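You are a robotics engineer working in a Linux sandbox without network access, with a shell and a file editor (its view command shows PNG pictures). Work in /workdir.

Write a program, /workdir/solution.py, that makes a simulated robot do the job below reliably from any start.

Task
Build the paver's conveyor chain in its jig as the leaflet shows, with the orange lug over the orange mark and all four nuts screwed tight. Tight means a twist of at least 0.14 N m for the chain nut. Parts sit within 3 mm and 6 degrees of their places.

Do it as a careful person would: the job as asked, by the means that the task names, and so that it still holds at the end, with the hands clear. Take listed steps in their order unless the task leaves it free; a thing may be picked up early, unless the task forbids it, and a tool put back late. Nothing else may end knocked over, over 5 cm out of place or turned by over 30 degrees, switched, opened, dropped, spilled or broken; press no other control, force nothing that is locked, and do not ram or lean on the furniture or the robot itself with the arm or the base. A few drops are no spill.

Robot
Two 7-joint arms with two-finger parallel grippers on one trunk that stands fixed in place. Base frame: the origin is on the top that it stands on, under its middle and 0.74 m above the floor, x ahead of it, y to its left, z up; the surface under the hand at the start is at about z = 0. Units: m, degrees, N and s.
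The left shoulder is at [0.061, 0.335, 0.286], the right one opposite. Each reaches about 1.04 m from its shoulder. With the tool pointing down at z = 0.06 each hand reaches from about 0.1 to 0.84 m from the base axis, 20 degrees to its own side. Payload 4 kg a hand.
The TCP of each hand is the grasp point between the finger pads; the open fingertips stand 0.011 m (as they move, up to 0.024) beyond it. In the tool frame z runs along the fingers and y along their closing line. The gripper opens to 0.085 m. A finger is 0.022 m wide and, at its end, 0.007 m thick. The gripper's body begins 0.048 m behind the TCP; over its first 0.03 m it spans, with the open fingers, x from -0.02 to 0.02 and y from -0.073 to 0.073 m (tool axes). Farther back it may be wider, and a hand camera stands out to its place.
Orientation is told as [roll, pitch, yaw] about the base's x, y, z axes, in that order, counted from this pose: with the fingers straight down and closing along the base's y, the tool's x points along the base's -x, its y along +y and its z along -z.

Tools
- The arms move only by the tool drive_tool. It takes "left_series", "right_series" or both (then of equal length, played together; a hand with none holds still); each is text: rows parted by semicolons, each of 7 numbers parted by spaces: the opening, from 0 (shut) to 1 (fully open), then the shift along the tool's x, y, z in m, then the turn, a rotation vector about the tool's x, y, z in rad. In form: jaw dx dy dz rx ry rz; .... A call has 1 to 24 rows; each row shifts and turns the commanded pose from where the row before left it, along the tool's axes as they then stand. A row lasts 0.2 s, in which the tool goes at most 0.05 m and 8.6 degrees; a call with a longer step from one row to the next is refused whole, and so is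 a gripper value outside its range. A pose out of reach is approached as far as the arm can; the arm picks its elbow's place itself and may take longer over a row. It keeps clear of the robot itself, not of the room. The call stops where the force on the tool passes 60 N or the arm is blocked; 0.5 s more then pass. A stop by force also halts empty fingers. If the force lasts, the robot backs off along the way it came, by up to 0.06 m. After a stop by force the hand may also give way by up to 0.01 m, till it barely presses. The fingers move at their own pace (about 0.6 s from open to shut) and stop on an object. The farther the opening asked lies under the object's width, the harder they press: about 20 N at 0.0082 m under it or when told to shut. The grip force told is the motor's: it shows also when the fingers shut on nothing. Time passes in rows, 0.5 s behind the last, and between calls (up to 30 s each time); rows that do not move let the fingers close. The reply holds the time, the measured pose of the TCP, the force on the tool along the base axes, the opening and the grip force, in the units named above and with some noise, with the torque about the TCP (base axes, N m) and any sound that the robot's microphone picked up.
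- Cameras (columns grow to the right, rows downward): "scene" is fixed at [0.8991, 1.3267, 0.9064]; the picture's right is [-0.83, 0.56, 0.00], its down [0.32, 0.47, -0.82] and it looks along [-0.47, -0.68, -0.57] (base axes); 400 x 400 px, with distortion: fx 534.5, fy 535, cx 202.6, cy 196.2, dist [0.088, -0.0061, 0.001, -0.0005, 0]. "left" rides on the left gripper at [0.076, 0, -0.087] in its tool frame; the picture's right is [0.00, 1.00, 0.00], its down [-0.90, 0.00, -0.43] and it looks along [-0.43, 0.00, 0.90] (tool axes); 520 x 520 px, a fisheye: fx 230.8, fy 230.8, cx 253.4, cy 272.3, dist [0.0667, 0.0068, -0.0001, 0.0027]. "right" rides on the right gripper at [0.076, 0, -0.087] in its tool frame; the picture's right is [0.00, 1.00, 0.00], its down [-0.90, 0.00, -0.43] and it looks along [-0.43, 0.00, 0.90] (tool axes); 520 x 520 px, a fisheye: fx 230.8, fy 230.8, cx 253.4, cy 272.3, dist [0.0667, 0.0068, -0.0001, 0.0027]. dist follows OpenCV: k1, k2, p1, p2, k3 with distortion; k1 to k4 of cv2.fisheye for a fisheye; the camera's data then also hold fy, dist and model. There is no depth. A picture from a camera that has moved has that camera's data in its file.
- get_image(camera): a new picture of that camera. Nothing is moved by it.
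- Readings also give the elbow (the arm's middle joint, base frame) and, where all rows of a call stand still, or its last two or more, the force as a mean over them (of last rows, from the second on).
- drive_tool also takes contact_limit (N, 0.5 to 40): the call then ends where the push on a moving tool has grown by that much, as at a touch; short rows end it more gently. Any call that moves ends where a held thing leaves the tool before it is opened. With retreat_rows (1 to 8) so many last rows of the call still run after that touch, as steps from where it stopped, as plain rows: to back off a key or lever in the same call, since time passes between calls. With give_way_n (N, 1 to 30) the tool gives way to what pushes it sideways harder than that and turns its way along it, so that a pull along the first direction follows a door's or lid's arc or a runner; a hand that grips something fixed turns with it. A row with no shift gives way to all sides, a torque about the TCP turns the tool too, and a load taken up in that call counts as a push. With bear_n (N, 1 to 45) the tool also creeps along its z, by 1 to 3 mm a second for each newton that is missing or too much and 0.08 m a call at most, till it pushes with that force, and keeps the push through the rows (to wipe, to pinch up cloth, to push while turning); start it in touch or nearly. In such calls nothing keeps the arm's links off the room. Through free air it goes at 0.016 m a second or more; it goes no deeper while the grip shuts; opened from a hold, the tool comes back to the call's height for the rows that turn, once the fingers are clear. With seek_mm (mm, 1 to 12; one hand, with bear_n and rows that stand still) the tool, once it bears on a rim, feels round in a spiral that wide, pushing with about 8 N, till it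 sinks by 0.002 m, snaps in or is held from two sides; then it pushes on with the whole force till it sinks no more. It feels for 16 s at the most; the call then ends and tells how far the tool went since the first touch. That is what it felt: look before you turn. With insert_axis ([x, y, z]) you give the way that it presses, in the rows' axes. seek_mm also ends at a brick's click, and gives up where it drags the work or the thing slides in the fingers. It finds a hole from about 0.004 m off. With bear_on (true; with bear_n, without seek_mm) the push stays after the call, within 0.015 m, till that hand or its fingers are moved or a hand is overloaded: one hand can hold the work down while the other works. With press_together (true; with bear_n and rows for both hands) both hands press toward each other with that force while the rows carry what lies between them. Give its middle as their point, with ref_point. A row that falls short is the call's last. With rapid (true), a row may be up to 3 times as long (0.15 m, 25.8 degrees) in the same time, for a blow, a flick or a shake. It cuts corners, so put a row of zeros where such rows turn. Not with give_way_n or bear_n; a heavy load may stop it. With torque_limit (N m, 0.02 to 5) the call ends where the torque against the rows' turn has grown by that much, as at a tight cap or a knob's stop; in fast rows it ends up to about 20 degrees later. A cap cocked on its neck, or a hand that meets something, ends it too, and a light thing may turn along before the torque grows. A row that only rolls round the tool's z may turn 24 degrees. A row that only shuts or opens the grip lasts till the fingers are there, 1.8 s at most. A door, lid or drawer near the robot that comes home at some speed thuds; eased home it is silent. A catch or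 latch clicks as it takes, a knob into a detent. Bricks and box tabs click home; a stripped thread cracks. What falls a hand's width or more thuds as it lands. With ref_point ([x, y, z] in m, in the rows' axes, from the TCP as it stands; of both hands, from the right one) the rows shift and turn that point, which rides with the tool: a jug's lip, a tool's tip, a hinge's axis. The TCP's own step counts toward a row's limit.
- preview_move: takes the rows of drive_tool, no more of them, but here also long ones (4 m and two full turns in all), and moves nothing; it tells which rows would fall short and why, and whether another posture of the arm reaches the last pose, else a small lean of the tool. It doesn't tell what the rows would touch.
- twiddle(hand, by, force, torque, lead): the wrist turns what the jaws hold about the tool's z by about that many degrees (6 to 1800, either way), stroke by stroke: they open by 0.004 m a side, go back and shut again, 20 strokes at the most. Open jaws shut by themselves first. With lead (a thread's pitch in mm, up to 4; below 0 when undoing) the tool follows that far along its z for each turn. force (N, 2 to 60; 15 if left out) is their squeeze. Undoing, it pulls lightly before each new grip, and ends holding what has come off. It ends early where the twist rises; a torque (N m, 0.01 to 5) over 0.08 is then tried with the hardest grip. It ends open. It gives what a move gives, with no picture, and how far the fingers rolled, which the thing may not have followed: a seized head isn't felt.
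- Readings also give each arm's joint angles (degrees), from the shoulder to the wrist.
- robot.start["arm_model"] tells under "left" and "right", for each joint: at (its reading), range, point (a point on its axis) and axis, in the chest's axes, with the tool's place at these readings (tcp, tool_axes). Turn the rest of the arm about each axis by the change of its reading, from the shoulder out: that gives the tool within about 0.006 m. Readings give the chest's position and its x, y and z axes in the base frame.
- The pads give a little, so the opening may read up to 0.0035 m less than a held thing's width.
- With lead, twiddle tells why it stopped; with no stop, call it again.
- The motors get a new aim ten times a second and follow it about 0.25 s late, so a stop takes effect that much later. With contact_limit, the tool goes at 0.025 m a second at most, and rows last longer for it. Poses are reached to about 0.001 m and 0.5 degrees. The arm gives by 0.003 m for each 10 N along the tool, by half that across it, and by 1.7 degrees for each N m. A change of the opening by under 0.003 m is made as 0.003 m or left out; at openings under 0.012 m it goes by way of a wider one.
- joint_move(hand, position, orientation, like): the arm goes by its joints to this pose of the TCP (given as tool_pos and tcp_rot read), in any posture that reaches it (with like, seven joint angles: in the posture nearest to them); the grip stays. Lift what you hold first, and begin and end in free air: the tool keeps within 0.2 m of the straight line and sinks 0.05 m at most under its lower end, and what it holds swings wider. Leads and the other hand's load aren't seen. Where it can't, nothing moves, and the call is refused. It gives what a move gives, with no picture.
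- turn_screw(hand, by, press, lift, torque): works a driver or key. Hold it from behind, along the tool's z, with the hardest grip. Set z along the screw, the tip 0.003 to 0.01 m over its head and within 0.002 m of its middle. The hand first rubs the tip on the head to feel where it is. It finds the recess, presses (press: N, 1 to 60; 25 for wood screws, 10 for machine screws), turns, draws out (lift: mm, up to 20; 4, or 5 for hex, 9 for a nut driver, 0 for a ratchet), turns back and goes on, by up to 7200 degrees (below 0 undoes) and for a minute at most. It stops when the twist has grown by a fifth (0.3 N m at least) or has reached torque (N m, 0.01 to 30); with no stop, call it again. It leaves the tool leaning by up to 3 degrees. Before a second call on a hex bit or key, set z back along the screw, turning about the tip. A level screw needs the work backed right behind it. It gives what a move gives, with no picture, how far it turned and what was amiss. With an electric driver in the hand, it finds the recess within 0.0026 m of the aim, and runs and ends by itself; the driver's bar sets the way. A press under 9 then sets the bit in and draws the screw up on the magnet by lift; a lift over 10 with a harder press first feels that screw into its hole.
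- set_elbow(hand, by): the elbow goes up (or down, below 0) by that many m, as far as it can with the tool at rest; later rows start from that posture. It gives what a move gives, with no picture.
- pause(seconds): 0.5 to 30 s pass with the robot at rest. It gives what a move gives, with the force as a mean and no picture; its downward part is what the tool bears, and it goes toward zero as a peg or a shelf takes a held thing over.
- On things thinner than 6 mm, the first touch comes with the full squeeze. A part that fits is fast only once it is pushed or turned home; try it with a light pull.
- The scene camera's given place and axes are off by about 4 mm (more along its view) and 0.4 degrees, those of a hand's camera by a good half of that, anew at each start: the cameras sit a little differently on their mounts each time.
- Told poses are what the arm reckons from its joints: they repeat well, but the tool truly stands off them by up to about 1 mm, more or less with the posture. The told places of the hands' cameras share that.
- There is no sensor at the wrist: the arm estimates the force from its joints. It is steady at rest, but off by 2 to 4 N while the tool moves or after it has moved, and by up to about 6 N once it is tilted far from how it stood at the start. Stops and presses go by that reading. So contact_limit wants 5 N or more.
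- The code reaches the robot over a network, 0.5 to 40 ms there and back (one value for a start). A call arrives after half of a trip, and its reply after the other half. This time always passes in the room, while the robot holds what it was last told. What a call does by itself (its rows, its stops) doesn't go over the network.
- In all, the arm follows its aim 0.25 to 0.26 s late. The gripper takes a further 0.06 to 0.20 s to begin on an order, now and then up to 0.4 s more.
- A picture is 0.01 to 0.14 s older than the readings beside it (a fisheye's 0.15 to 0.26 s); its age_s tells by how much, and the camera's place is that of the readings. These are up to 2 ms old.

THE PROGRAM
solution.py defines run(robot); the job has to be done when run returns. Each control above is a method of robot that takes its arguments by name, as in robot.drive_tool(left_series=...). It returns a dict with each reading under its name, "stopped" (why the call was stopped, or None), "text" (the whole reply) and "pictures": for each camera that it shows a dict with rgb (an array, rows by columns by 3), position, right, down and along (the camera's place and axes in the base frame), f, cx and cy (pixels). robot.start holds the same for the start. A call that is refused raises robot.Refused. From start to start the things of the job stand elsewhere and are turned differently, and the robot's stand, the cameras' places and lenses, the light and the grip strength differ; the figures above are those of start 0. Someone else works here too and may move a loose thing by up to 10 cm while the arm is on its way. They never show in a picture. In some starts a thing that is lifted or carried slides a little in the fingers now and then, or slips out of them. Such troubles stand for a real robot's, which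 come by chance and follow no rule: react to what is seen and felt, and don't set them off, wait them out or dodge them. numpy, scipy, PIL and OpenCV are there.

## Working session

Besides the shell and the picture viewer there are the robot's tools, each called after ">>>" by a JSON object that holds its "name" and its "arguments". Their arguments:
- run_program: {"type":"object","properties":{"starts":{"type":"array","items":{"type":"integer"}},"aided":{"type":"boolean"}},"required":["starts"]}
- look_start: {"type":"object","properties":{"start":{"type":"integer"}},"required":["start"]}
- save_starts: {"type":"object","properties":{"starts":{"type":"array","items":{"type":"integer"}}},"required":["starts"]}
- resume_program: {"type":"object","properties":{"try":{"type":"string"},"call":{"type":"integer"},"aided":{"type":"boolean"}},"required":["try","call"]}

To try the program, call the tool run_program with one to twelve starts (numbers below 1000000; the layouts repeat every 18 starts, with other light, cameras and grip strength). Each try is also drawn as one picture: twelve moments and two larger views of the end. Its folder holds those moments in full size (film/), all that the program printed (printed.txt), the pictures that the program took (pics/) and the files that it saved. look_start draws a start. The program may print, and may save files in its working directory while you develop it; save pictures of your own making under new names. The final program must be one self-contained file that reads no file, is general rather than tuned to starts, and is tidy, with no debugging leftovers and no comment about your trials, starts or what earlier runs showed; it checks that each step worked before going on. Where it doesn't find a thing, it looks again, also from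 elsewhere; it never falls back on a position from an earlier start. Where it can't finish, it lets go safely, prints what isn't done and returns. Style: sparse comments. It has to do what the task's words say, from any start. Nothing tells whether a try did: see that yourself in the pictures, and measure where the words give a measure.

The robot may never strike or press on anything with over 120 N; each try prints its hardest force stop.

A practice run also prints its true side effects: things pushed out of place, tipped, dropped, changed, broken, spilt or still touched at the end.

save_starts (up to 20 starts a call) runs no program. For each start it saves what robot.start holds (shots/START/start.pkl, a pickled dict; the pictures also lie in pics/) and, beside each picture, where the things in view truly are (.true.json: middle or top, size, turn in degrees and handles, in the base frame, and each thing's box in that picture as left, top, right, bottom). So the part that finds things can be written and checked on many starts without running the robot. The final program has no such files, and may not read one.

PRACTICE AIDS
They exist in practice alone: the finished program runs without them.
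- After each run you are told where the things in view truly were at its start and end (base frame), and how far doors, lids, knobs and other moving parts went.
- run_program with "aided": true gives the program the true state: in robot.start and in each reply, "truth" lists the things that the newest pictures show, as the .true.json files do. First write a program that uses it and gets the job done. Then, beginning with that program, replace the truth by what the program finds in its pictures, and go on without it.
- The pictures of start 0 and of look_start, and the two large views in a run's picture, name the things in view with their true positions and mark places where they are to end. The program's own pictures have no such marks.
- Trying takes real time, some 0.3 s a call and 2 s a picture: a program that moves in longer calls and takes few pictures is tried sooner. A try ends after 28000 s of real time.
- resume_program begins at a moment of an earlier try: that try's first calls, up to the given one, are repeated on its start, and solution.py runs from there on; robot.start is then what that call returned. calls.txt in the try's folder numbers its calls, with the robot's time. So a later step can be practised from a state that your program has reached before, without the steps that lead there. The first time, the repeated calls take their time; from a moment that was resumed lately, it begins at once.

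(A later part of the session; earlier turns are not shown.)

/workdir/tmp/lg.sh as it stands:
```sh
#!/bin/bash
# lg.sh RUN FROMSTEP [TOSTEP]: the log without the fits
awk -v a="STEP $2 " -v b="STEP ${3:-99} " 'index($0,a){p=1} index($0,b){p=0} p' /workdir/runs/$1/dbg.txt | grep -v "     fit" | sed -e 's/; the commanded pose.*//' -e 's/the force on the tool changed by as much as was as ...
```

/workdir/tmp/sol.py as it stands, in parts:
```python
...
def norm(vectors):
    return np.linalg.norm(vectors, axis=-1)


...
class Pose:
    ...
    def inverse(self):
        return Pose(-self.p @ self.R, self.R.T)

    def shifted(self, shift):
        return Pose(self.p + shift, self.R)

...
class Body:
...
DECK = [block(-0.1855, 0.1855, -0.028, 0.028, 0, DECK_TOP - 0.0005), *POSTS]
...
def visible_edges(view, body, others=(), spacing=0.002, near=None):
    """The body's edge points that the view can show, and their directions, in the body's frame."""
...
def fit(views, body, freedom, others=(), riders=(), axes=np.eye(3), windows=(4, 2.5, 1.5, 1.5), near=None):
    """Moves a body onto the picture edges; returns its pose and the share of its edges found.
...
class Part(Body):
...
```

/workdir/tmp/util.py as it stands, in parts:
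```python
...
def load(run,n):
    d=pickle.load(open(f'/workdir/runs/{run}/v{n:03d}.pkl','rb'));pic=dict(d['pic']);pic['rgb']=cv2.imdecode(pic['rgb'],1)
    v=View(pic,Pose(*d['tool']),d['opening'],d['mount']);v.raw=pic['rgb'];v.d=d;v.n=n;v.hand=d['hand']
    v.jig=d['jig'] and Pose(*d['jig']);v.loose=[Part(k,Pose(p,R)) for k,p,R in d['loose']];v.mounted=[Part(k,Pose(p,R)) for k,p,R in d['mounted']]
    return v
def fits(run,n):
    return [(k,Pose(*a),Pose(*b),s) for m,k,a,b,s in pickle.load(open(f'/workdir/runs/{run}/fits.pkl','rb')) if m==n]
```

```bash
cd /workdir/tmp && cat > ms1.py <<'EOF'
from util import *
from cal1 import sights
import glob
for run in sorted(glob.glob('/workdir/runs/014_*')):
    run=run.split('/')[-1];F=pickle.load(open(f'/workdir/runs/{run}/fits.pkl','rb'));sup=[]
    for n in sorted({f[0] for f in F if f[1]=='jig'}):
        v=load(run,n);fs=[(k,Pose(*a),Pose(*b),s) for m,k,a,b,s in F if m==n];j=[i for i,f in enumerate(fs) if f[0]=='jig'][0]
        jig=fs[j][2];sh=jig@v.jig.inverse();M=[Part(p.kind,sh@p.pose) for p in v.mounted]
        held=[Part(fs[0][0],fs[0][2])] if j else []
        for k,a,b,s in fs[j+1:]:
            if 'link' not in k or s==0:continue
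            O=[Body(DECK,jig),*held,*[m for m in M if norm(m.pose.p-a.p)>.004]]
            R=[fit([v],Part(k,a.shifted((x,y,0))),(.002,.002,0,0,0,.02),O,windows=(3,2,1.5,1.5)) for x,y in((0,0),(.002,0),(-.002,0),(0,.002),(0,-.002))]
            p,t=max(R,key=lambda r:r[1]);d=b.inverse()@p;sup.append(s)
            if norm(d.p)>.0006:print(run,n,'sight' if j else 'conf ',len(M),k,'%.2f -> %.2f'%(s,t),d.p[:2]*1e3,round(d.yaw,1),len(visible_edges(v,Part(k,p),O)[0]))
    print(run,len(sup),np.percentile(sup,[2,10,50]))
EOF
time OMP_NUM_THREADS=1 python ms1.py
```

```text
014_start36 21 conf  0 pin link 0.78 -> 0.74 [-0.09 -0.51] 0.2 239
014_start36 24 conf  1 pin link 0.82 -> 0.79 [ 0.14 -0.3 ] 0.5 239
014_start36 27 conf  2 pin link 0.72 -> 0.69 [-0.73  0.05] -0.4 242
014_start36 27 conf  2 pin link 0.90 -> 0.70 [0.82 0.14] -0.0 231
014_start36 27 conf  2 bushed link 0.88 -> 0.91 [0.32 0.03] 0.0 346
014_start36 29 sight 3 pin link 0.84 -> 0.86 [-0.7   0.17] -0.0 84
014_start36 35 sight 5 pin link 0.79 -> 0.88 [2.24 0.21] 1.5 33
014_start36 36 conf  5 pin link 0.90 -> 0.91 [-0.97  0.04] -0.3 89
014_start36 36 conf  5 bushed link 0.78 -> 0.81 [-0.66 -0.09] 0.5 336
014_start36 42 sight 6 bushed link 0.83 -> 0.85 [-0.81 -0.07] 0.7 272
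014_start36 43 conf  6 pin link 0.82 -> 0.85 [-0.68  0.06] -0.3 126
014_start36 46 conf  7 pin link 0.79 -> 0.85 [ 0.59 -0.13] -0.3 121
014_start36 46 conf  7 bushed link 0.83 -> 0.79 [ 1.6  -0.03] 0.3 318
014_start36 48 sight 8 pin link 0.61 -> 0.64 [ 0.79 -0.2 ] -0.9 93
014_start36 48 sight 8 bushed link 0.79 -> 0.87 [-0.66  0.02] -0.3 142
014_start36 49 conf  8 pin link 0.79 -> 0.83 [1.12 0.1 ] -0.3 141
014_start36 51 sight 9 bushed link 0.85 -> 0.85 [-0.75 -0.08] -0.1 228
014_start36 52 conf  9 pin link 0.77 -> 0.78 [1.78 0.33] 0.3 132
014_start36 54 sight 10 pin link 0.63 -> 0.73 [0.94 0.02] 0.7 123
014_start36 57 sight 11 pin link 0.75 -> 0.84 [-1.16 -0.99] 2.1 55
014_start36 58 conf  11 pin link 0.79 -> 0.66 [-1.36  0.09] -0.6 88
014_start36 60 sight 12 pin link 0.78 -> 0.84 [ 0.05 -1.26] 1.6 46
014_start36 61 conf  12 bushed link 0.74 -> 0.49 [ 1.85 -0.46] -0.7 213
014_start36 64 conf  13 pin link 0.59 -> 0.75 [1.59 0.3 ] 0.5 148
014_start36 79 conf  14 bushed link 0.68 -> 0.53 [-1.67 -0.65] -1.1 113
014_start36 79 conf  14 bushed link 0.64 -> 0.28 [ 0.16 -0.98] 0.2 167
014_start36 74 [0.59 0.7  0.81]
014_start37 21 conf  0 pin link 0.39 -> 0.37 [1.66 0.63] -1.2 239
014_start37 35 conf  1 pin link 0.86 -> 0.86 [-0.11 -0.41] -0.0 237
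014_start37 37 sight 2 pin link 0.80 -> 0.90 [ 0.84 -0.47] 0.2 96
014_start37 38 conf  2 pin link 0.91 -> 0.72 [ 1.53 -0.03] -0.0 224
014_start37 43 sight 4 pin link 0.81 -> 0.86 [ 0.16 -1.1 ] -1.9 90
014_start37 47 conf  5 pin link 0.87 -> 0.91 [-1.18  0.02] -0.3 89
014_start37 49 sight 6 pin link 0.71 -> 0.74 [ 0.49 -1.37] 1.5 93
014_start37 49 sight 6 bushed link 0.77 -> 0.85 [-0.81 -0.07] 0.5 276
014_start37 52 sight 7 pin link 0.96 -> 0.93 [-0.67  0.04] 0.2 27
014_start37 53 conf  7 pin link 0.74 -> 0.83 [1.17 0.11] 0.3 129
014_start37 53 conf  7 pin link 0.93 -> 0.96 [-0.86 -0.03] -0.1 89
014_start37 53 conf  7 bushed link 0.85 -> 0.83 [ 1.56 -0.01] 0.0 324
014_start37 53 conf  7 bushed link 0.85 -> 0.87 [-0.66 -0.02] -0.1 233
014_start37 55 sight 8 pin link 0.78 -> 0.84 [ 0.74 -0.11] 0.4 122
014_start37 55 sight 8 pin link 0.61 -> 0.67 [ 2.3  -1.71] 0.4 92
014_start37 58 sight 9 pin link 0.76 -> 0.81 [1.21 0.18] 0.9 136
014_start37 59 conf  9 pin link 0.67 -> 0.78 [1.27 0.31] 0.5 133
014_start37 61 sight 10 pin link 0.90 -> 0.94 [ 1.42 -0.24] 0.2 17
014_start37 62 conf  10 pin link 0.73 -> 0.81 [1.71 0.1 ] 0.2 83
014_start37 62 conf  10 bushed link 0.84 -> 0.86 [1.82 0.04] -0.2 315
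014_start37 65 conf  11 pin link 0.89 -> 0.66 [-0.62 -0.01] -0.3 90
014_start37 65 conf  11 bushed link 0.77 -> 0.50 [-0.45  0.67] -0.3 232
014_start37 71 sight 12 pin link 0.63 -> 0.79 [-0.94 -0.96] 1.7 59
014_start37 72 conf  12 pin link 0.83 -> 0.63 [-1.07 -0.03] -0.2 93
014_start37 74 sight 13 pin link 0.73 -> 0.75 [-0.62  0.1 ] 0.0 129
014_start37 75 conf  13 bushed link 0.72 -> 0.53 [-0.37 -2.39] 2.4 287
014_start37 77 sight 14 pin link 0.53 -> 0.61 [ 0.99 -1.91] -0.1 111
014_start37 77 sight 14 bushed link 0.72 -> 0.75 [-1.15  1.65] 0.1 62
014_start37 81 sight 15 pin link 0.76 -> 0.81 [-0.87  0.01] -0.4 107
014_start37 81 sight 15 bushed link 0.67 -> 0.84 [-1.14  0.88] -0.3 77
014_start37 82 conf  15 bushed link 0.67 -> 0.74 [-3.51 -0.84] 0.4 120
014_start37 82 conf  15 bushed link 0.85 -> 0.40 [ 1.5  -0.41] -1.0 209
014_start37 84 sight 16 pin link 0.71 -> 0.82 [-0.34 -1.2 ] 1.0 94
014_start37 84 sight 16 bushed link 0.80 -> 0.89 [-1.45 -0.22] 0.8 155
014_start37 85 conf  16 pin link 0.72 -> 0.80 [-0.57  0.57] 0.5 76
014_start37 85 conf  16 bushed link 0.79 -> 0.92 [-2.24  1.97] 0.0 12
014_start37 85 conf  16 bushed link 0.75 -> 0.88 [1.23 0.1 ] -0.2 53
014_start37 87 sight 17 pin link 0.72 -> 0.80 [ 0.59 -1.44] 1.0 100
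014_start37 87 sight 17 bushed link 0.88 -> 0.92 [-1.17 -0.08] 0.8 97
014_start37 88 conf  17 pin link 0.78 -> 0.86 [1.53 0.18] 0.2 66
014_start37 90 sight 18 pin link 0.81 -> 0.84 [1.01 0.09] 0.0 71
014_start37 91 conf  18 pin link 0.74 -> 0.97 [-0.19 -2.02] 0.4 32
014_start37 91 conf  18 bushed link 0.75 -> 0.85 [-1.81 -0.14] 0.3 97
014_start37 91 conf  18 bushed link 0.65 -> 0.82 [-1.13  0.46] -0.7 154
014_start37 96 sight 18 pin link 0.83 -> 0.87 [1.53 0.23] -0.9 70
014_start37 96 sight 18 bushed link 0.88 -> 0.92 [-0.7   0.14] 0.1 152
014_start37 97 conf  18 pin link 0.62 -> 0.75 [-0.73  2.64] 0.0 101
014_start37 97 conf  18 bushed link 0.73 -> 0.91 [2.15 0.24] -1.2 58
014_start37 97 conf  18 bushed link 0.71 -> 0.87 [-0.74 -0.06] 1.1 158
014_start37 110 [0.54 0.71 0.83]
014_start38 21 conf  0 pin link 0.81 -> 0.82 [-0.15 -0.53] 0.0 239
014_start38 25 conf  1 pin link 0.79 -> 0.78 [ 0.08 -0.33] -0.2 239
014_start38 27 sight 2 pin link 0.66 -> 0.72 [ 1.02 -0.31] -0.1 94
014_start38 28 conf  2 bushed link 0.87 -> 0.83 [0.56 0.01] -0.0 344
014_start38 31 conf  3 bushed link 0.84 -> 0.83 [0.64 0.04] 0.0 356
014_start38 34 conf  4 pin link 0.78 -> 0.60 [1.22 0.13] -0.0 180
014_start38 34 conf  4 bushed link 0.78 -> 0.81 [0.67 0.01] -0.0 304
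014_start38 34 conf  4 bushed link 0.87 -> 0.80 [ 0.82 -0.13] -0.1 304
014_start38 36 sight 5 pin link 0.86 -> 0.88 [-1.3   0.18] 0.1 22
014_start38 37 conf  5 pin link 0.85 -> 0.85 [-0.77  0.01] -0.6 86
014_start38 37 conf  5 bushed link 0.82 -> 0.81 [ 0.99 -0.06] 0.1 352
014_start38 42 sight 7 pin link 0.78 -> 0.88 [ 1.18 -0.02] 0.2 140
014_start38 42 sight 7 bushed link 0.78 -> 0.85 [-1.03 -0.09] -0.2 252
014_start38 43 conf  7 pin link 0.69 -> 0.80 [1.23 0.1 ] 0.6 112
014_start38 43 conf  7 pin link 0.83 -> 0.82 [-1.06  0.03] 0.1 93
014_start38 43 conf  7 bushed link 0.69 -> 0.79 [-0.63  0.01] -0.5 258
014_start38 45 sight 8 pin link 0.77 -> 0.84 [ 0.65 -0.05] 0.2 120
014_start38 46 conf  8 pin link 0.70 -> 0.75 [1.48 0.04] 0.1 123
014_start38 46 conf  8 pin link 0.74 -> 0.76 [-0.72  0.1 ] 0.2 131
014_start38 49 conf  9 bushed link 0.79 -> 0.77 [ 0.82 -0.04] 0.1 327
014_start38 51 sight 10 pin link 0.69 -> 0.88 [ 1.88 -1.  ] -1.8 64
014_start38 51 sight 10 bushed link 0.78 -> 0.86 [0.92 0.02] 0.3 281
014_start38 52 conf  10 pin link 0.85 -> 0.92 [1.85 0.02] -0.2 50
014_start38 52 conf  10 bushed link 0.74 -> 0.72 [-1.84 -0.07] 0.1 288
014_start38 54 sight 11 pin link 0.77 -> 0.83 [-0.37 -1.35] 2.1 56
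014_start38 55 conf  11 bushed link 0.68 -> 0.46 [ 0.81 -0.05] -0.2 234
014_start38 57 sight 12 pin link 0.76 -> 0.85 [ 0.67 -0.04] 0.3 102
014_start38 57 sight 12 pin link 0.73 -> 0.77 [-0.94 -1.02] 2.1 57
014_start38 58 conf  12 pin link 0.67 -> 0.76 [0.67 0.09] 0.2 100
014_start38 58 conf  12 pin link 0.76 -> 0.63 [-1.24  0.02] -0.3 88
014_start38 58 conf  12 bushed link 0.74 -> 0.49 [2.13 1.19] 0.1 200
014_start38 60 sight 13 bushed link 0.74 -> 0.85 [-1.77  0.06] -0.2 212
014_start38 61 conf  13 bushed link 0.79 -> 0.46 [-0.34 -0.93] 0.5 289
014_start38 63 sight 14 bushed link 0.67 -> 0.80 [-0.7   1.05] -0.1 68
014_start38 64 conf  14 pin link 0.75 -> 0.54 [ 0.66 -0.07] 0.0 113
014_start38 64 conf  14 bushed link 0.70 -> 0.55 [1.12 1.71] 0.4 94
014_start38 64 conf  14 bushed link 0.91 -> 0.41 [2.15 3.31] 2.1 157
014_start38 67 sight 15 bushed link 0.57 -> 0.81 [-0.96  0.08] -0.4 70
014_start38 68 conf  15 bushed link 0.70 -> 0.71 [-3.43 -1.36] -0.0 123
014_start38 68 conf  15 bushed link 0.65 -> 0.42 [-0.02 -1.28] 0.8 202
014_start38 70 sight 16 pin link 0.70 -> 0.77 [-0.44 -1.62] 0.8 87
014_start38 70 sight 16 bushed link 0.84 -> 0.92 [-1.21 -0.15] 0.2 90
014_start38 71 conf  16 pin link 0.67 -> 0.69 [-0.13  0.68] 0.3 53
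014_start38 71 conf  16 bushed link 0.73 -> 1.00 [-1.27  1.17] 0.1 14
014_start38 71 conf  16 bushed link 0.75 -> 0.87 [1.66 0.98] 0.1 52
014_start38 73 sight 17 pin link 0.69 -> 0.73 [ 0.55 -1.24] 1.6 98
014_start38 73 sight 17 bushed link 0.88 -> 0.86 [ 1.83 -0.  ] -0.1 140
014_start38 74 conf  17 pin link 0.71 -> 0.72 [-0.28  0.61] 0.1 65
014_start38 74 conf  17 bushed link 0.87 -> 0.96 [-1.93 -0.42] -0.4 81
014_start38 76 sight 18 pin link 0.77 -> 0.79 [1.45 0.19] -0.8 73
014_start38 76 sight 18 bushed link 0.89 -> 0.99 [-1.18 -0.16] -0.4 89
014_start38 76 sight 18 bushed link 0.81 -> 0.82 [-1.48  0.01] -0.0 150
014_start38 77 conf  18 pin link 0.68 -> 0.74 [-0.38  2.  ] -0.0 100
014_start38 77 conf  18 bushed link 0.76 -> 0.85 [2.15 0.4 ] -0.9 56
014_start38 77 conf  18 bushed link 0.75 -> 0.81 [-0.86  0.05] 0.8 154
014_start38 81 conf  19 pin link 0.61 -> 0.79 [-1.46  2.13] 0.1 68
014_start38 81 conf  19 bushed link 0.87 -> 0.88 [-1.57  0.22] -0.3 29
014_start38 106 [0.61 0.67 0.78]
014_start39 21 conf  0 pin link 0.93 -> 0.90 [ 0.02 -0.29] 0.3 239
014_start39 24 conf  1 pin link 0.85 -> 0.83 [-0.18 -0.27] 0.0 239
014_start39 26 sight 2 pin link 0.61 -> 0.74 [ 1.25 -0.45] -0.4 78
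014_start39 27 conf  2 pin link 0.68 -> 0.63 [-0.6   0.06] -0.1 243
014_start39 27 conf  2 bushed link 0.85 -> 0.84 [0.42 0.14] -0.0 346
014_start39 33 conf  4 pin link 0.72 -> 0.55 [ 1.15 -0.07] 0.1 180
014_start39 33 conf  4 bushed link 0.79 -> 0.83 [ 0.69 -0.  ] 0.0 310
014_start39 33 conf  4 bushed link 0.91 -> 0.84 [ 0.76 -0.06] -0.0 310
014_start39 35 sight 5 pin link 0.80 -> 0.90 [ 0.72 -0.11] -0.2 24
014_start39 36 conf  5 pin link 0.78 -> 0.83 [-0.78  0.08] -0.2 88
014_start39 38 sight 6 bushed link 0.73 -> 0.81 [-0.79 -0.01] 0.1 276
014_start39 41 sight 7 pin link 0.79 -> 0.83 [ 0.8  -0.18] -0.1 138
014_start39 41 sight 7 bushed link 0.78 -> 0.81 [-0.69 -0.08] -0.1 254
014_start39 42 conf  7 pin link 0.64 -> 0.74 [0.97 0.01] 0.2 112
014_start39 42 conf  7 pin link 0.87 -> 0.84 [-0.68  0.97] -2.1 88
014_start39 44 sight 8 pin link 0.76 -> 0.83 [ 0.64 -0.11] 0.5 114
014_start39 48 conf  9 pin link 0.57 -> 0.59 [ 2.45 -1.86] -0.1 122
014_start39 48 conf  9 bushed link 0.78 -> 0.74 [-0.66  0.11] 0.1 323
014_start39 50 sight 10 pin link 0.74 -> 0.83 [1.7 0.1] -0.2 75
014_start39 50 sight 10 bushed link 0.76 -> 0.84 [ 0.85 -0.02] -0.1 273
014_start39 51 conf  10 pin link 0.41 -> 0.89 [ 2.61 -1.87] -0.2 51
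014_start39 51 conf  10 bushed link 0.60 -> 0.61 [0.65 0.76] -1.4 247
014_start39 53 sight 11 pin link 0.67 -> 0.85 [-0.67 -1.11] 1.8 57
014_start39 54 conf  11 bushed link 0.69 -> 0.48 [ 0.67 -0.07] -0.2 227
014_start39 56 sight 12 pin link 0.84 -> 0.87 [ 0.87 -0.03] 0.2 96
014_start39 56 sight 12 pin link 0.58 -> 0.76 [-0.44 -1.4 ] 1.7 52
014_start39 57 conf  12 pin link 0.85 -> 0.60 [-0.8   0.09] -0.2 91
014_start39 59 sight 13 bushed link 0.78 -> 0.80 [-0.79 -0.07] -0.1 200
014_start39 60 conf  13 pin link 0.64 -> 0.78 [0.75 0.36] 0.5 146
014_start39 60 conf  13 bushed link 0.75 -> 0.53 [-1.46  3.1 ] -0.3 258
014_start39 62 sight 14 pin link 0.74 -> 0.75 [ 1.43 -0.11] 0.0 119
014_start39 62 sight 14 bushed link 0.61 -> 0.81 [-0.78  0.98] -0.1 67
014_start39 63 conf  14 pin link 0.83 -> 0.57 [ 0.79 -0.04] -0.0 110
014_start39 63 conf  14 bushed link 0.82 -> 0.32 [0.25 0.91] 0.2 167
014_start39 71 conf  15 bushed link 0.78 -> 0.68 [ 2.57 -1.17] 0.3 107
014_start39 71 conf  15 bushed link 0.69 -> 0.41 [-0.17 -1.5 ] -0.3 216
014_start39 73 sight 16 pin link 0.76 -> 0.85 [-0.83  0.11] -0.6 85
014_start39 74 conf  16 bushed link 0.79 -> 1.00 [-1.93 -1.95] -0.2 18
014_start39 74 conf  16 bushed link 0.66 -> 0.79 [ 1.34 -0.54] -0.2 54
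014_start39 76 sight 17 bushed link 0.85 -> 0.88 [-1.78  0.07] 0.2 143
014_start39 77 conf  17 pin link 0.78 -> 0.77 [-0.65  0.49] 0.4 64
014_start39 79 sight 18 pin link 0.90 -> 0.90 [1.   0.21] -0.4 69
014_start39 79 sight 18 bushed link 0.86 -> 0.86 [-0.78 -0.05] 0.0 148
014_start39 80 conf  18 pin link 0.60 -> 0.78 [0.05 2.07] 0.2 100
014_start39 80 conf  18 bushed link 0.83 -> 0.91 [2.03 0.26] -1.3 58
014_start39 80 conf  18 bushed link 0.75 -> 0.83 [-0.77  0.11] 0.9 153
014_start39 105 [0.57 0.65 0.79]
014_start40 21 conf  0 pin link 0.81 -> 0.84 [-0.15  1.1 ] 0.7 239
014_start40 24 conf  1 pin link 0.86 -> 0.84 [-0.09 -0.31] -0.1 239
014_start40 33 conf  4 pin link 0.73 -> 0.62 [1.08 0.05] 0.0 170
014_start40 35 sight 5 pin link 0.81 -> 0.84 [-1.16 -0.02] 0.0 20
014_start40 36 conf  5 pin link 0.88 -> 0.89 [-0.69  0.08] -0.1 87
014_start40 38 sight 6 pin link 0.72 -> 0.71 [ 0.7  -0.72] 0.5 94
014_start40 38 sight 6 bushed link 0.80 -> 0.83 [-0.91 -0.05] 0.4 272
014_start40 41 sight 7 pin link 0.81 -> 0.84 [ 0.63 -0.15] -0.2 138
014_start40 41 sight 7 pin link 0.91 -> 0.95 [ 1.82 -0.17] 0.1 27
014_start40 41 sight 7 bushed link 0.79 -> 0.87 [-1.48 -0.13] -0.1 250
014_start40 42 conf  7 bushed link 0.85 -> 0.83 [0.78 0.05] -0.1 326
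014_start40 42 conf  7 bushed link 0.85 -> 0.92 [-0.65  0.04] -0.1 225
014_start40 44 sight 8 pin link 0.81 -> 0.86 [ 0.93 -0.05] 0.5 118
014_start40 44 sight 8 pin link 0.66 -> 0.71 [ 0.18 -1.06] 1.3 96
014_start40 45 conf  8 pin link 0.75 -> 0.82 [1.27 0.11] -0.4 126
014_start40 47 sight 9 pin link 0.73 -> 0.80 [ 0.72 -0.04] -0.4 138
014_start40 48 conf  9 pin link 0.63 -> 0.75 [ 1.52 -0.1 ] -0.5 126
014_start40 50 sight 10 pin link 0.77 -> 0.87 [-1.77 -2.29] -0.8 21
014_start40 51 conf  10 pin link 0.65 -> 0.80 [ 2.11 -1.15] -1.8 79
014_start40 53 sight 11 pin link 0.64 -> 0.80 [-0.33 -0.98] 1.9 56
014_start40 54 conf  11 pin link 0.85 -> 0.59 [-0.67 -0.08] 0.2 89
014_start40 54 conf  11 bushed link 0.74 -> 0.51 [ 0.62 -0.29] -0.4 232
014_start40 57 conf  12 pin link 0.88 -> 0.60 [-0.74  0.11] -0.1 86
014_start40 57 conf  12 bushed link 0.73 -> 0.51 [1.52 0.65] 1.1 203
014_start40 59 sight 13 bushed link 0.73 -> 0.80 [ 1.26 -0.01] -0.1 209
014_start40 60 conf  13 pin link 0.66 -> 0.67 [1.56 0.05] -0.1 151
014_start40 62 sight 14 bushed link 0.59 -> 0.72 [ 0.43 -1.18] -0.1 72
014_start40 63 conf  14 pin link 0.62 -> 0.53 [ 0.53 -0.37] -0.1 109
014_start40 63 conf  14 bushed link 0.64 -> 0.33 [-1.86 -1.74] 0.8 157
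014_start40 74 sight 15 pin link 0.78 -> 0.85 [ 0.71 -0.32] 0.7 101
014_start40 74 sight 15 bushed link 0.64 -> 0.73 [-0.54  0.27] -0.4 124
014_start40 74 sight 15 bushed link 0.71 -> 0.79 [-0.24  0.63] -0.9 112
014_start40 75 conf  15 pin link 0.65 -> 0.45 [-0.82  0.1 ] -0.0 87
014_start40 75 conf  15 bushed link 0.81 -> 0.67 [-1.5  -1.75] 0.2 101
014_start40 75 conf  15 bushed link 0.81 -> 0.37 [ 0.84 -1.59] -0.6 180
014_start40 77 sight 16 pin link 0.73 -> 0.81 [-1.1  0.2] -0.7 85
014_start40 77 sight 16 bushed link 0.90 -> 0.94 [ 1.55 -0.29] 0.2 92
014_start40 77 sight 16 bushed link 0.84 -> 0.91 [-0.76 -0.08] 0.4 153
014_start40 78 conf  16 pin link 0.70 -> 0.81 [-0.25  0.64] 0.4 77
< truncated lines 222-294 >
...1 92 sight 18 pin link 0.70 -> 0.84 [1.48 0.08] -0.4 71
014_start41 92 sight 18 bushed link 0.89 -> 0.93 [0.64 0.02] -0.1 90
014_start41 92 sight 18 bushed link 0.82 -> 0.84 [ 0.86 -0.04] 0.1 155
014_start41 93 conf  18 pin link 0.55 -> 0.80 [-0.29  2.24] -0.5 98
014_start41 93 conf  18 bushed link 0.67 -> 0.81 [-1.04 -0.15] 0.9 151
014_start41 96 sight 19 bushed link 0.93 -> 0.95 [-1.73 -0.04] -0.1 84
014_start41 97 conf  19 pin link 0.49 -> 0.81 [-1.67  2.28] -0.4 69
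014_start41 97 conf  19 bushed link 0.59 -> 0.70 [-2.49  0.57] -0.5 41
014_start41 118 [0.5  0.63 0.78]
014_start42 21 conf  0 pin link 0.70 -> 0.78 [0.17 0.94] -0.1 239
014_start42 24 conf  1 pin link 0.54 -> 0.62 [0.33 1.37] -1.1 239
014_start42 26 sight 2 pin link 0.27 -> 0.52 [ 0.1  -2.59] 0.4 90
014_start42 27 sight 2 pin link 0.35 -> 0.52 [ 0.36 -2.43] 0.1 93
014_start42 28 sight 2 pin link 0.35 -> 0.45 [1.72 1.15] 0.3 98
014_start42 37 sight 2 pin link 0.25 -> 0.38 [2.15 2.83] -0.6 104
014_start42 38 sight 2 pin link 0.32 -> 0.34 [0.73 1.34] -0.4 93
014_start42 39 sight 2 pin link 0.22 -> 0.34 [0.47 0.91] -0.8 91
014_start42 44 sight 2 pin link 0.23 -> 0.85 [1.67 2.37] 0.6 128
014_start42 45 sight 2 pin link 0.24 -> 0.77 [1.47 2.3 ] 0.6 125
014_start42 46 sight 2 pin link 0.28 -> 0.81 [0.63 1.68] -0.7 117
014_start42 48 sight 2 pin link 0.46 -> 0.78 [0.09 1.66] -0.6 237
014_start42 49 conf  2 pin link 0.79 -> 0.65 [-1.3   0.15] -0.5 232
014_start42 49 conf  2 pin link 0.42 -> 0.67 [-0.65  1.79] -0.3 242
014_start42 49 conf  2 bushed link 0.86 -> 0.83 [0.38 0.08] 0.0 328
014_start42 52 conf  3 bushed link 0.86 -> 0.86 [ 0.41 -0.01] -0.0 308
014_start42 55 sight 4 pin link 0.52 -> 0.77 [-0.35  1.45] -0.6 185
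014_start42 56 conf  4 pin link 0.58 -> 0.62 [0.62 1.25] -1.3 208
014_start42 59 conf  5 pin link 0.84 -> 0.83 [-0.65  0.06] -0.7 91
014_start42 59 conf  5 bushed link 0.79 -> 0.77 [ 1.26 -0.22] 0.4 341
014_start42 61 sight 6 pin link 0.60 -> 0.66 [ 0.64 -0.18] -0.7 94
014_start42 61 sight 6 bushed link 0.75 -> 0.88 [ 1.34 -0.45] 0.3 137
014_start42 64 sight 7 pin link 0.58 -> 0.74 [-0.37  1.71] -0.8 113
014_start42 67 sight 8 pin link 0.58 -> 0.76 [0.32 1.67] -0.0 138
014_start42 68 conf  8 pin link 0.67 -> 0.77 [0.35 0.5 ] 1.2 85
014_start42 68 conf  8 bushed link 0.65 -> 0.76 [ 1.81 -0.4 ] -0.1 121
014_start42 70 sight 9 pin link 0.61 -> 0.79 [0.51 1.5 ] -0.1 141
014_start42 71 conf  9 pin link 0.56 -> 0.64 [-0.93  1.32] -0.6 157
014_start42 73 sight 10 pin link 0.60 -> 0.76 [0.79 0.57] 0.6 126
014_start42 74 conf  10 pin link 0.59 -> 0.81 [0.91 1.69] -0.7 131
014_start42 76 sight 11 pin link 0.40 -> 0.80 [-2.14 -2.02] 1.3 54
014_start42 76 sight 11 bushed link 0.37 -> 0.73 [-0.79  1.8 ] -1.2 233
014_start42 77 conf  11 pin link 0.75 -> 0.58 [-0.82  0.51] -1.2 95
014_start42 77 conf  11 bushed link 0.72 -> 0.51 [ 0.43 -0.47] -0.2 236
014_start42 79 sight 12 pin link 0.61 -> 0.86 [0.96 1.21] 1.6 48
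014_start42 79 sight 12 pin link 0.55 -> 0.82 [0.61 1.45] 0.2 105
014_start42 79 sight 12 bushed link 0.79 -> 0.84 [ 0.63 -0.04] 0.1 206
014_start42 80 conf  12 pin link 0.74 -> 0.59 [ 1.34 -0.08] -0.4 92
014_start42 80 conf  12 pin link 0.50 -> 0.70 [1.66 1.53] -0.2 114
014_start42 82 sight 13 pin link 0.55 -> 0.80 [0.38 1.56] -0.0 133
014_start42 83 conf  13 pin link 0.59 -> 0.74 [1.21 1.69] -0.1 145
014_start42 83 conf  13 bushed link 0.76 -> 0.45 [-0.02  0.61] 1.0 291
014_start42 85 sight 14 pin link 0.62 -> 0.70 [1.32 1.25] -0.1 121
014_start42 85 sight 14 bushed link 0.74 -> 0.76 [ 1.37 -1.52] 0.0 64
014_start42 86 conf  14 pin link 0.45 -> 0.51 [0.82 1.08] -0.2 107
014_start42 86 conf  14 bushed link 0.78 -> 0.56 [-1.4  -1.53] -0.0 89
014_start42 86 conf  14 bushed link 0.80 -> 0.33 [1.33 0.18] -0.2 161
014_start42 89 sight 15 bushed link 0.60 -> 0.79 [-1.86  2.08] -0.3 68
014_start42 90 conf  15 pin link 0.67 -> 0.49 [ 0.54 -0.34] -0.4 115
014_start42 90 conf  15 bushed link 0.58 -> 0.72 [2.61 1.42] -0.0 121
014_start42 90 conf  15 bushed link 0.68 -> 0.42 [-1.57 -1.89] -0.1 211
014_start42 92 sight 16 pin link 0.60 -> 0.70 [-0.18 -1.85] 0.1 91
014_start42 92 sight 16 bushed link 0.79 -> 0.87 [1.41 0.05] 0.1 89
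014_start42 92 sight 16 bushed link 0.73 -> 0.84 [-1.75 -0.28] 0.7 151
014_start42 93 conf  16 bushed link 0.80 -> 1.00 [3.45 1.51] 0.5 15
014_start42 93 conf  16 bushed link 0.75 -> 0.80 [2.09 0.84] -0.0 53
014_start42 97 conf  17 pin link 0.82 -> 0.74 [0.57 0.54] 0.2 61
014_start42 97 conf  17 pin link 0.67 -> 0.80 [-0.15  0.6 ] -0.1 83
014_start42 97 conf  17 bushed link 0.89 -> 0.93 [1.1  0.08] -0.6 83
014_start42 99 sight 18 pin link 0.70 -> 0.87 [1.71 0.04] -0.2 74
014_start42 99 sight 18 pin link 0.65 -> 0.84 [0.26 1.4 ] -0.1 107
014_start42 99 sight 18 bushed link 0.92 -> 0.97 [1.17 0.01] -0.4 91
014_start42 99 sight 18 bushed link 0.88 -> 0.88 [ 0.68 -0.07] -0.1 149
014_start42 100 conf  18 pin link 0.53 -> 0.97 [ 0.25 -2.32] 0.2 38
014_start42 100 conf  18 bushed link 0.63 -> 0.88 [ 1.47 -0.07] -0.6 101
014_start42 106 sight 18 pin link 0.79 -> 0.84 [1.13 0.07] -0.6 73
014_start42 106 sight 18 pin link 0.65 -> 0.77 [0.14 1.55] 0.1 107
014_start42 106 sight 18 bushed link 0.83 -> 0.87 [ 0.62 -0.16] -0.0 148
014_start42 107 sight 18 pin link 0.77 -> 0.84 [ 1.31 -0.05] -0.5 75
014_start42 107 sight 18 pin link 0.64 -> 0.89 [0.12 1.64] -0.1 106
014_start42 107 sight 18 bushed link 0.82 -> 0.86 [ 0.64 -0.09] 0.0 146
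014_start42 108 conf  18 pin link 0.37 -> 0.64 [-0.76  1.63] -0.5 102
014_start42 108 conf  18 bushed link 0.70 -> 0.81 [-1.02 -0.28] -1.3 59
014_start42 108 conf  18 bushed link 0.73 -> 0.76 [-1.8  -0.18] 0.4 150
014_start42 111 sight 19 pin link 0.72 -> 0.81 [0.48 1.85] -0.5 92
014_start42 111 sight 19 bushed link 0.94 -> 0.95 [-0.68 -0.09] -0.7 84
014_start42 111 sight 19 bushed link 0.83 -> 0.84 [-1.86 -0.03] 0.5 147
014_start42 112 sight 19 pin link 0.65 -> 0.71 [-0.9  -0.09] -0.0 89
014_start42 112 sight 19 bushed link 0.83 -> 0.86 [ 0.97 -0.02] -0.2 151
014_start42 113 sight 19 pin link 0.66 -> 0.69 [-0.81 -0.08] -0.1 88
014_start42 113 sight 19 bushed link 0.95 -> 0.96 [ 0.61 -0.03] -0.3 84
014_start42 113 sight 19 bushed link 0.76 -> 0.88 [-2.17 -0.09] 0.5 146
014_start42 115 sight 19 bushed link 0.78 -> 0.93 [1.47 0.17] -0.1 90
014_start42 115 sight 19 bushed link 0.77 -> 0.88 [-1.92 -0.34] 0.3 149
014_start42 116 sight 19 bushed link 0.86 -> 0.94 [-0.71  0.06] -0.3 88
014_start42 116 sight 19 bushed link 0.74 -> 0.83 [-1.85 -0.1 ] 0.4 149
014_start42 117 sight 19 bushed link 0.81 -> 0.92 [1.94 0.17] -0.2 89
014_start42 117 sight 19 bushed link 0.79 -> 0.86 [-1.58 -0.19] 0.4 149
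014_start42 119 sight 19 pin link 0.60 -> 0.78 [0.58 1.53] -0.5 57
014_start42 121 sight 19 pin link 0.66 -> 0.75 [-1.84 -0.04] -0.4 85
014_start42 122 conf  19 bushed link 0.81 -> 0.88 [ 0.72 -0.23] -0.3 166
014_start42 128 sight 19 pin link 0.67 -> 0.91 [1.24 0.31] -1.0 98
014_start42 128 sight 19 bushed link 0.93 -> 0.96 [ 1.48 -0.08] 0.1 80
014_start42 128 sight 19 bushed link 0.81 -> 0.86 [-2.02 -0.18] -0.1 133
014_start42 129 conf  19 pin link 0.74 -> 0.73 [1.51 0.7 ] -0.6 49
014_start42 131 sight 19 pin link 0.76 -> 0.81 [1.   0.53] -1.2 96
014_start42 132 conf  19 pin link 0.63 -> 0.85 [0.21 1.65] -0.2 94
014_start42 132 conf  19 bushed link 0.95 -> 0.99 [-2.99  0.06] -0.1 76
014_start42 170 [0.26 0.53 0.75]
014_start43 21 conf  0 pin link 0.65 -> 0.73 [-0.16  0.85] -0.1 239
014_start43 21 conf  0 pin link 0.76 -> 0.74 [-0.03 -0.29] -0.3 239
014_start43 24 conf  1 pin link 0.74 -> 0.76 [0.1  1.66] 0.2 239
014_start43 26 sight 2 pin link 0.63 -> 0.71 [ 0.91 -0.39] -0.3 90
014_start43 30 conf  3 pin link 0.80 -> 0.60 [-0.6   0.06] -0.3 183
014_start43 33 conf  4 pin link 0.66 -> 0.66 [-1.84  0.08] -0.5 190
014_start43 33 conf  4 bushed link 0.91 -> 0.84 [ 0.25 -0.14] 0.0 341
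014_start43 36 conf  5 pin link 0.80 -> 0.75 [-0.68 -0.06] -0.3 90
014_start43 36 conf  5 bushed link 0.79 -> 0.76 [ 1.18 -0.04] 0.1 332
014_start43 38 sight 6 pin link 0.70 -> 0.76 [-0.05 -0.71] 0.4 92
014_start43 42 conf  7 pin link 0.66 -> 0.76 [ 0.89 -0.1 ] -0.3 125
014_start43 44 sight 8 pin link 0.41 -> 0.69 [ 0.15 -1.81] 1.1 92
014_start43 45 conf  8 pin link 0.75 -> 0.76 [-0.54  0.32] -0.9 162
014_start43 48 conf  9 bushed link 0.81 -> 0.83 [0.74 0.  ] -0.3 219
014_start43 50 sight 10 pin link 0.75 -> 0.88 [ 1.89 -0.66] 0.1 14
014_start43 51 conf  10 pin link 0.63 -> 0.79 [2.72 1.15] 2.1 80
014_start43 51 conf  10 bushed link 0.77 -> 0.78 [-1.86  0.12] 0.1 309
014_start43 53 sight 11 pin link 0.48 -> 0.84 [-0.92 -1.03] 1.6 60
014_start43 54 conf  11 pin link 0.95 -> 0.64 [-0.59 -0.18] -0.2 90
014_start43 56 sight 12 pin link 0.79 -> 0.84 [-0.07 -1.18] 1.9 53
014_start43 57 conf  12 pin link 0.70 -> 0.77 [ 1.26 -0.01] -0.1 98
014_start43 59 sight 13 pin link 0.68 -> 0.67 [ 1.05 -0.  ] 0.7 133
014_start43 60 conf  13 pin link 0.53 -> 0.61 [ 1.94 -1.79] 1.1 139
014_start43 60 conf  13 bushed link 0.76 -> 0.51 [1.79 3.32] 0.8 257
014_start43 62 sight 14 pin link 0.51 -> 0.57 [ 1.11 -1.87] -0.3 110
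014_start43 62 sight 14 bushed link 0.55 -> 0.61 [ 0.57 -1.53] 0.2 65
014_start43 63 conf  14 pin link 0.66 -> 0.51 [ 0.88 -0.28] -0.1 108
014_start43 63 conf  14 bushed link 0.74 -> 0.50 [0.74 1.09] 0.4 88
014_start43 63 conf  14 bushed link 0.62 -> 0.28 [2.53 0.91] -0.5 148
014_start43 66 sight 15 bushed link 0.74 -> 0.74 [-0.64  0.78] -0.5 66
014_start43 67 conf  15 bushed link 0.75 -> 0.73 [-2.97 -1.36] 0.4 120
014_start43 67 conf  15 bushed link 0.73 -> 0.41 [ 2.03 -0.75] -0.8 217
014_start43 69 sight 16 pin link 0.63 -> 0.77 [-0.16 -1.27] 1.1 93
014_start43 69 sight 16 bushed link 0.89 -> 0.91 [ 0.77 -0.08] -0.0 93
014_start43 69 sight 16 bushed link 0.75 -> 0.83 [-1.1   0.06] 0.6 154
014_start43 70 conf  16 pin link 0.65 -> 0.69 [-0.77  1.13] -0.0 50
014_start43 70 conf  16 bushed link 0.75 -> 0.96 [-2.29 -1.57] 0.5 22
014_start43 70 conf  16 bushed link 0.69 -> 0.81 [2.46 1.4 ] -0.0 53
014_start43 72 sight 17 bushed link 0.84 -> 0.87 [-0.73  0.08] 0.2 143
014_start43 73 conf  17 pin link 0.87 -> 0.77 [1.76 0.38] 0.1 67
014_start43 75 sight 18 pin link 0.72 -> 0.81 [-2.03 -2.08] 0.2 75
014_start43 75 sight 18 bushed link 0.91 -> 0.98 [-0.59 -0.12] 0.4 90
014_start43 75 sight 18 bushed link 0.78 -> 0.87 [ 1.06 -0.12] -0.1 149
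014_start43 76 conf  18 pin link 0.57 -> 0.72 [-0.17  2.48] 0.3 99
014_start43 78 sight 19 bushed link 0.95 -> 0.96 [0.89 0.  ] 0.0 83
014_start43 78 sight 19 bushed link 0.77 -> 0.84 [ 1.05 -0.03] -0.1 149
014_start43 79 conf  19 pin link 0.53 -> 0.78 [0.61 2.23] 0.3 72
014_start43 79 conf  19 bushed link 0.62 -> 0.83 [-1.88  0.54] 0.0 37
014_start43 79 conf  19 bushed link 0.64 -> 0.71 [0.7  0.42] 1.1 165
014_start43 107 [0.51 0.63 0.77]
014_start44 24 conf  1 pin link 0.72 -> 0.58 [-0.08  0.15] -0.0 239
014_start44 26 sight 2 pin link 0.46 -> 0.59 [0.82 0.62] -0.0 88
014_start44 27 conf  2 pin link 0.68 -> 0.66 [0.44 0.46] -0.4 225
014_start44 27 conf  2 bushed link 0.86 -> 0.80 [0.66 0.01] 0.1 341
014_start44 30 conf  3 bushed link 0.80 -> 0.79 [ 1.11 -0.02] -0.0 326
014_start44 33 conf  4 pin link 0.72 -> 0.56 [1.72 0.03] 0.1 178
014_start44 35 sight 5 pin link 0.83 -> 0.85 [ 0.91 -0.22] -0.2 26
014_start44 38 sight 6 pin link 0.49 -> 0.65 [ 0.05 -1.92] 1.0 93
014_start44 38 sight 6 bushed link 0.73 -> 0.77 [ 0.62 -0.  ] -0.5 262
014_start44 41 sight 7 pin link 0.58 -> 0.66 [ 0.82 -0.06] -0.4 139
014_start44 42 conf  7 pin link 0.58 -> 0.59 [1.2  0.06] 0.2 129
014_start44 42 conf  7 pin link 0.62 -> 0.70 [-1.07 -1.52] 1.4 91
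014_start44 44 sight 8 pin link 0.60 -> 0.73 [1.3  0.02] 0.4 115
014_start44 44 sight 8 pin link 0.42 -> 0.66 [-0.18 -1.59] 1.3 94
014_start44 45 conf  8 pin link 0.66 -> 0.78 [2.03 0.11] -0.5 142
014_start44 45 conf  8 pin link 0.59 -> 0.58 [ 0.43 -0.82] 0.1 125
014_start44 48 conf  9 bushed link 0.83 -> 0.85 [ 1.03 -0.01] 0.3 197
014_start44 51 sight 10 pin link 0.83 -> 0.80 [0.95 0.02] 0.0 115
014_start44 52 conf  10 pin link 0.64 -> 0.79 [-0.27  0.58] -0.6 151
014_start44 54 sight 11 pin link 0.70 -> 0.78 [ 0.12 -1.5 ] 1.8 61
014_start44 55 conf  11 bushed link 0.65 -> 0.48 [ 1.02 -0.18] -0.3 230
014_start44 57 sight 12 pin link 0.66 -> 0.75 [ 1.13 -0.08] 0.1 98
014_start44 57 sight 12 pin link 0.69 -> 0.86 [-0.26 -1.06] 1.6 54
014_start44 61 conf  13 pin link 0.59 -> 0.68 [1.13 0.41] 0.5 148
014_start44 63 sight 14 bushed link 0.63 -> 0.77 [-1.41  1.69] -0.1 59
014_start44 64 conf  14 bushed link 0.63 -> 0.60 [-1.72 -0.76] -0.5 108
014_start44 64 conf  14 bushed link 0.76 -> 0.33 [-0.04 -1.55] -0.2 166
014_start44 71 sight 15 pin link 0.72 -> 0.75 [ 0.85 -0.09] 0.4 110
014_start44 71 sight 15 bushed link 0.68 -> 0.76 [-1.5   1.29] 0.4 71
014_start44 72 conf  15 pin link 0.58 -> 0.45 [ 0.95 -0.19] -0.3 115
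014_start44 72 conf  15 bushed link 0.82 -> 0.68 [ 1.5  -0.92] 0.1 112
014_start44 72 conf  15 bushed link 0.37 -> 0.38 [ 2.04 -1.62] -0.5 216
014_start44 74 sight 16 pin link 0.54 -> 0.75 [ 0.18 -1.64] 1.3 91
014_start44 74 sight 16 bushed link 0.80 -> 0.82 [ 1.21 -0.23] 0.3 94
014_start44 74 sight 16 bushed link 0.71 -> 0.82 [-1.43  0.02] 0.4 154
014_start44 75 conf  16 pin link 0.82 -> 0.73 [-0.79  0.3 ] 0.5 60
014_start44 75 conf  16 bushed link 0.73 -> 0.82 [ 2.7  -1.56] -0.3 54
014_start44 77 sight 17 pin link 0.56 -> 0.72 [ 0.9  -0.98] 1.1 99
014_start44 77 sight 17 bushed link 0.75 -> 0.85 [-1.09 -0.13] 0.5 142
014_start44 78 conf  17 bushed link 0.97 -> 0.99 [1.04 0.16] -0.0 72
014_start44 78 conf  17 bushed link 0.58 -> 0.93 [0.99 0.78] 0.1 17
014_start44 80 sight 18 pin link 0.66 -> 0.80 [-2.26 -2.28] 0.5 75
014_start44 80 sight 18 bushed link 0.77 -> 0.82 [1.44 0.13] -0.3 144
014_start44 82 sight 18 pin link 0.61 -> 0.80 [-2.39 -2.41] 0.4 75
014_start44 82 sight 18 pin link 0.67 -> 0.72 [ 0.18 -0.88] 1.2 102
014_start44 83 conf  18 pin link 0.55 -> 0.67 [-0.52  2.46] 0.4 99
014_start44 83 conf  18 bushed link 0.71 -> 0.81 [0.82 0.13] -1.0 64
014_start44 85 sight 19 pin link 0.72 -> 0.76 [-0.09 -0.94] -1.4 94
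014_start44 91 sight 19 bushed link 0.95 -> 0.95 [ 0.83 -0.  ] 0.0 82
014_start44 91 sight 19 bushed link 0.73 -> 0.82 [-1.17 -0.03] -0.1 153
014_start44 93 sight 19 bushed link 0.95 -> 0.95 [0.72 0.02] -0.1 81
014_start44 95 sight 19 pin link 0.71 -> 0.75 [ 0.02 -1.29] -1.4 94
014_start44 95 sight 19 bushed link 0.95 -> 0.95 [0.63 0.  ] -0.1 83
014_start44 95 sight 19 bushed link 0.75 -> 0.81 [-1.53 -0.01] -0.3 153
014_start44 99 sight 19 bushed link 0.74 -> 0.80 [-1.25 -0.06] -0.0 154
014_start44 101 sight 19 bushed link 0.74 -> 0.80 [-2.09 -0.04] -0.3 151
014_start44 103 sight 19 bushed link 0.96 -> 0.96 [0.8  0.01] -0.1 84
014_start44 105 sight 19 bushed link 0.76 -> 0.80 [-1.66 -0.07] -0.0 151
014_start44 107 sight 19 pin link 0.70 -> 0.78 [ 0.07 -1.25] -1.6 93
014_start44 108 conf  19 pin link 0.42 -> 0.78 [-2.11  2.06] -0.1 69
014_start44 108 conf  19 bushed link 0.57 -> 0.71 [-1.69 -0.12] 1.4 165
014_start44 144 [0.46 0.59 0.76]
real	2m21.448s
user	2m20.448s
sys	0m0.362s
```

```bash
cd /workdir/runs && for d in 014_*; do awk -v d=$d '/STEP/{s=$3" "$4" "$5" "$6} /STOP.*force on the tool/{ if (s !~ /nut/) print d,s,$5,$6,$7,$8,$9,$10}' $d/dbg.txt; done | grep -v "start42 2 " | cut -c1-100; ../tmp/lg.sh 014_start37 0 2 | cut -c1-150 | grep -v "jaws\|drive [23] "; grep -A3 "look 32 " 014_start42/dbg.txt | cut -c1-120;  ../tmp/lg.sh 014_start42 9 11 | grep "NO WAY\|plan\|preview\|TROUB" | cut -c1-220
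```

```text
014_start37 10 roller -2.5 0.022 51.1 miss [-0.81 -0. 3.7 ]
014_start40 15 lug bar 1 23.8 miss [-0.36 -0.78 12.42] [
014_start41 15 lug bar 1 24.0 miss [-0.32 0. 13.26] [
014_start41 15 lug bar 1 23.8 miss [-0.05 0.38 12.82] [-0.12
  82.5 STEP 0 pin link 1 0.01 call 79
  82.5  plan left [559.78 298.49   0.  ] tilt 0 cost 0.6 pitch 0 pinch 0 
 100.4   look 19 left [559.9 299.2 100.6] w 85.1 call 83
 103.8     drive 5 z 42.0 miss [0.49 0.23 0.22] [-0.05 -0.09  0.13] F [0.4 0.  1.1] w 85.1 
 110.3   look 20 left [343.6 271.  132.6] w 75.6 call 90
 110.3    held [-0.01  1.32 -0.72] [ 0.88  0.16 -0.06]
 113.9   look 21 left [397.2 259.8 132.1] w 85.1 call 94
 113.9   TROUBLE in confirm : the pin link is not seen in its place
 113.9  HUNT pin link [396.9 259.8 132.3]
 117.3   look 22 left [396.6 260.2 150.3] w 85.1 call 98
 121.5   look 23 left [396.9 259.9 150.2] w 85.1 call 102
 125.6   look 24 left [396.6 259.7 150.4] w 85.1 call 106
 125.6    stray pin link [396.9 259.8 132.3] [22, 23, 24] (array([441.9 , 239.43,  28.78]), 'tilt 108', 'score 1.23')
 125.6  plan left [441.9  239.43  28.78] tilt 108 cost 7.8 pitch 80 pinch 0 STAGING
 132.9   look 25 left [450.7 196.1 109.9] w 85.1 call 110
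 137.5     drive 6 z 23.6 miss [-0.65  0.03  0.19] [-0.02  0.11 -0.23] F [1.9 2.1 1. ] w 85.1 
 148.7     drive 6 z 50.4 miss [-0.07  0.02  0.88] [-0.13 -0.03 -0.01] F [-2.3 -0.8  2.4] w 75.6 
 150.7  PUT DOWN pin link [647.89 299.72   0.  ]
 150.7  plan left [497.46 476.96   0.  ] tilt 0 cost 0.6 pitch 0 pinch 0 
 155.6   look 26 left [497.7 477.  100.9] w 85.1 call 122
 159.1     drive 5 z 42.0 miss [-0.18  0.38 -0.18] [ 0.14  0.02 -0.17] F [-0.6  0.5  2.9] w 85.1 
 164.6   look 27 left [343.3 271.1 132.5] w 75.6 call 129
 164.6    held [-0.17  0.34 -0.99] [0.6  0.18 0.15]
 170.4     drive 8 z 53.1 miss [-0.02  0.16 -0.24] [-0.2   0.06 -0.21] F [-0.7 -0.3 -1.5] w 75.6 
 172.9   look 28 left [396.1 259.7 100.8] w 85.1 call 135
 172.9 STEP 1 pin link -1 0.01 call 135
 172.9  plan left [647.89 299.72   0.  ] tilt 0 cost 0.7 pitch 0 pinch 0 
 177.8   look 29 left [647.7 300.1 101. ] w 85.1 call 139
 181.2     drive 5 z 42.0 miss [0.65 0.22 0.52] [-0.1  -0.2  -0.24] F [-2.5  0.   1.4] w 85.1 
 183.8   TROUBLE in fetch : lifting the pin link was stopped (stopped in row 3 (left hand): the held thing left the tool
 185.1  HUNT pin link [648.6 304.2 134. ]
 187.0   look 30 left [648.4 304.4 149.5] w 85.1 call 147
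 191.3   look 31 left [648.6 304.2 149.5] w 85.1 call 151
 195.5   look 32 left [648.7 304.1 149.2] w 85.1 call 155
 195.5    stray pin link [648.6 304.2 134. ] [30, 31, 32] (array([651.42, 305.11,  -0.  ]), 'tilt 0', 'score 1.20')
 195.5  plan left [651.42 305.11  -0.  ] tilt 0 cost 0.7 pitch 0 pinch 0 
 205.7   look 33 left [651.  305.6  99.8] w 85.1 call 160
 209.1     drive 5 z 42.0 miss [-0.23  0.24 -0.48] [ 0.   -0.1   0.18] F [-0.3  0.   1.4] w 85.1 
 216.7   look 34 left [253.3 180.4 130.9] w 75.2 call 167
 216.7    held [-0.07 -0.65 -5.62] [ 0.68  0.03 -5.16]
 222.2     drive 8 z 57.8 miss [-0.1   0.37 -0.13] [ 0.04  0.2  -0.06] F [ 0.6  0.7 -0.4] w 75.2 
 225.1   look 35 left [306.  171.1 100.4] w 85.1 call 173
 205.6   look 32 left [379.5 578.6 109.8] w 50.3 call 159
 205.6      fit bushed link [378.94 578.61   0.  ] [0.   0.01 0.  ] [0.   0.   2.15] 0.84
 205.6      fit nut [287.85 528.15  -0.  ] [-0.42  1.76 -0.  ] [-0.    0.    0.61] 0.93
 210.2     drive 6 z 24.5 miss [ 0.15 -0.7  -1.1 ] [-0.34  0.13 -0.21] F [-0.2 -0.5  3.3] w 50.3 
 513.0  plan left [407.7  112.21  -0.  ] tilt 0 cost 0.5 pitch 0 pinch 0 
 535.5  plan left [-69.28 150.33   0.  ] tilt 0 cost 0.7 pitch 10 pinch 0 
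 535.5     preview left hand would fall short: row 11, 12, 13, 14, 15 (row 11: the arm would meet the robot's body; short by 0.069 m and 9.0 degrees; another posture of 
 535.5     preview left hand would fall short: row 16, 17, 18, 19, 20, 21 (row 16: the arm would meet the robot's body; short by 0.045 m and 7.0 degrees; another posture
 535.5     preview left hand would fall short: row 17, 18, 19, 20, 21, 22, 23, 24 (row 17: the arm would meet the robot's body; short by 0.009 m and 3.0 degrees; another
 535.5     NO WAY left [-0.07  0.15  0.11] [   0.28 -126.87    0.11  175.31    0.01    0.17]
 535.5   TROUBLE in fetch : there is no way to the roller
 535.5  plan left [-69.28 150.33   0.  ] tilt 0 cost 1.3 pitch 10 pinch 0 
 535.5     preview left hand would fall short: row 12, 13, 14, 15, 16, 17 (row 12: the arm would meet the robot's body; short by 0.021 m and 3.0 degrees; another posture
 535.5     preview left hand would fall short: row 17, 18, 19, 20, 21, 22 (row 17: the arm would meet the robot's body; short by 0.087 m and 8.0 degrees; another posture
 535.5     preview left hand would fall short: row 13, 14, 15, 16, 17, 18 (row 13: the arm would meet the robot's body; short by 0.059 m and 18.0 degrees; another postur
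 535.5     preview left hand would fall short: row 13, 14, 15, 16, 17, 18, 19, 20, 21 (row 13: the arm would meet the robot's body; short by 0.021 m and 2.0 degrees; ano
 535.5     NO WAY left [-0.07  0.15  0.11] [   0.27 -132.69    0.11  151.12    0.08    0.15]
 535.5   TROUBLE in fetch : there is no way to the roller
 535.5  plan right [-69.28 150.33   0.  ] tilt 0 cost 1.5 pitch 20 pinch 0 
```

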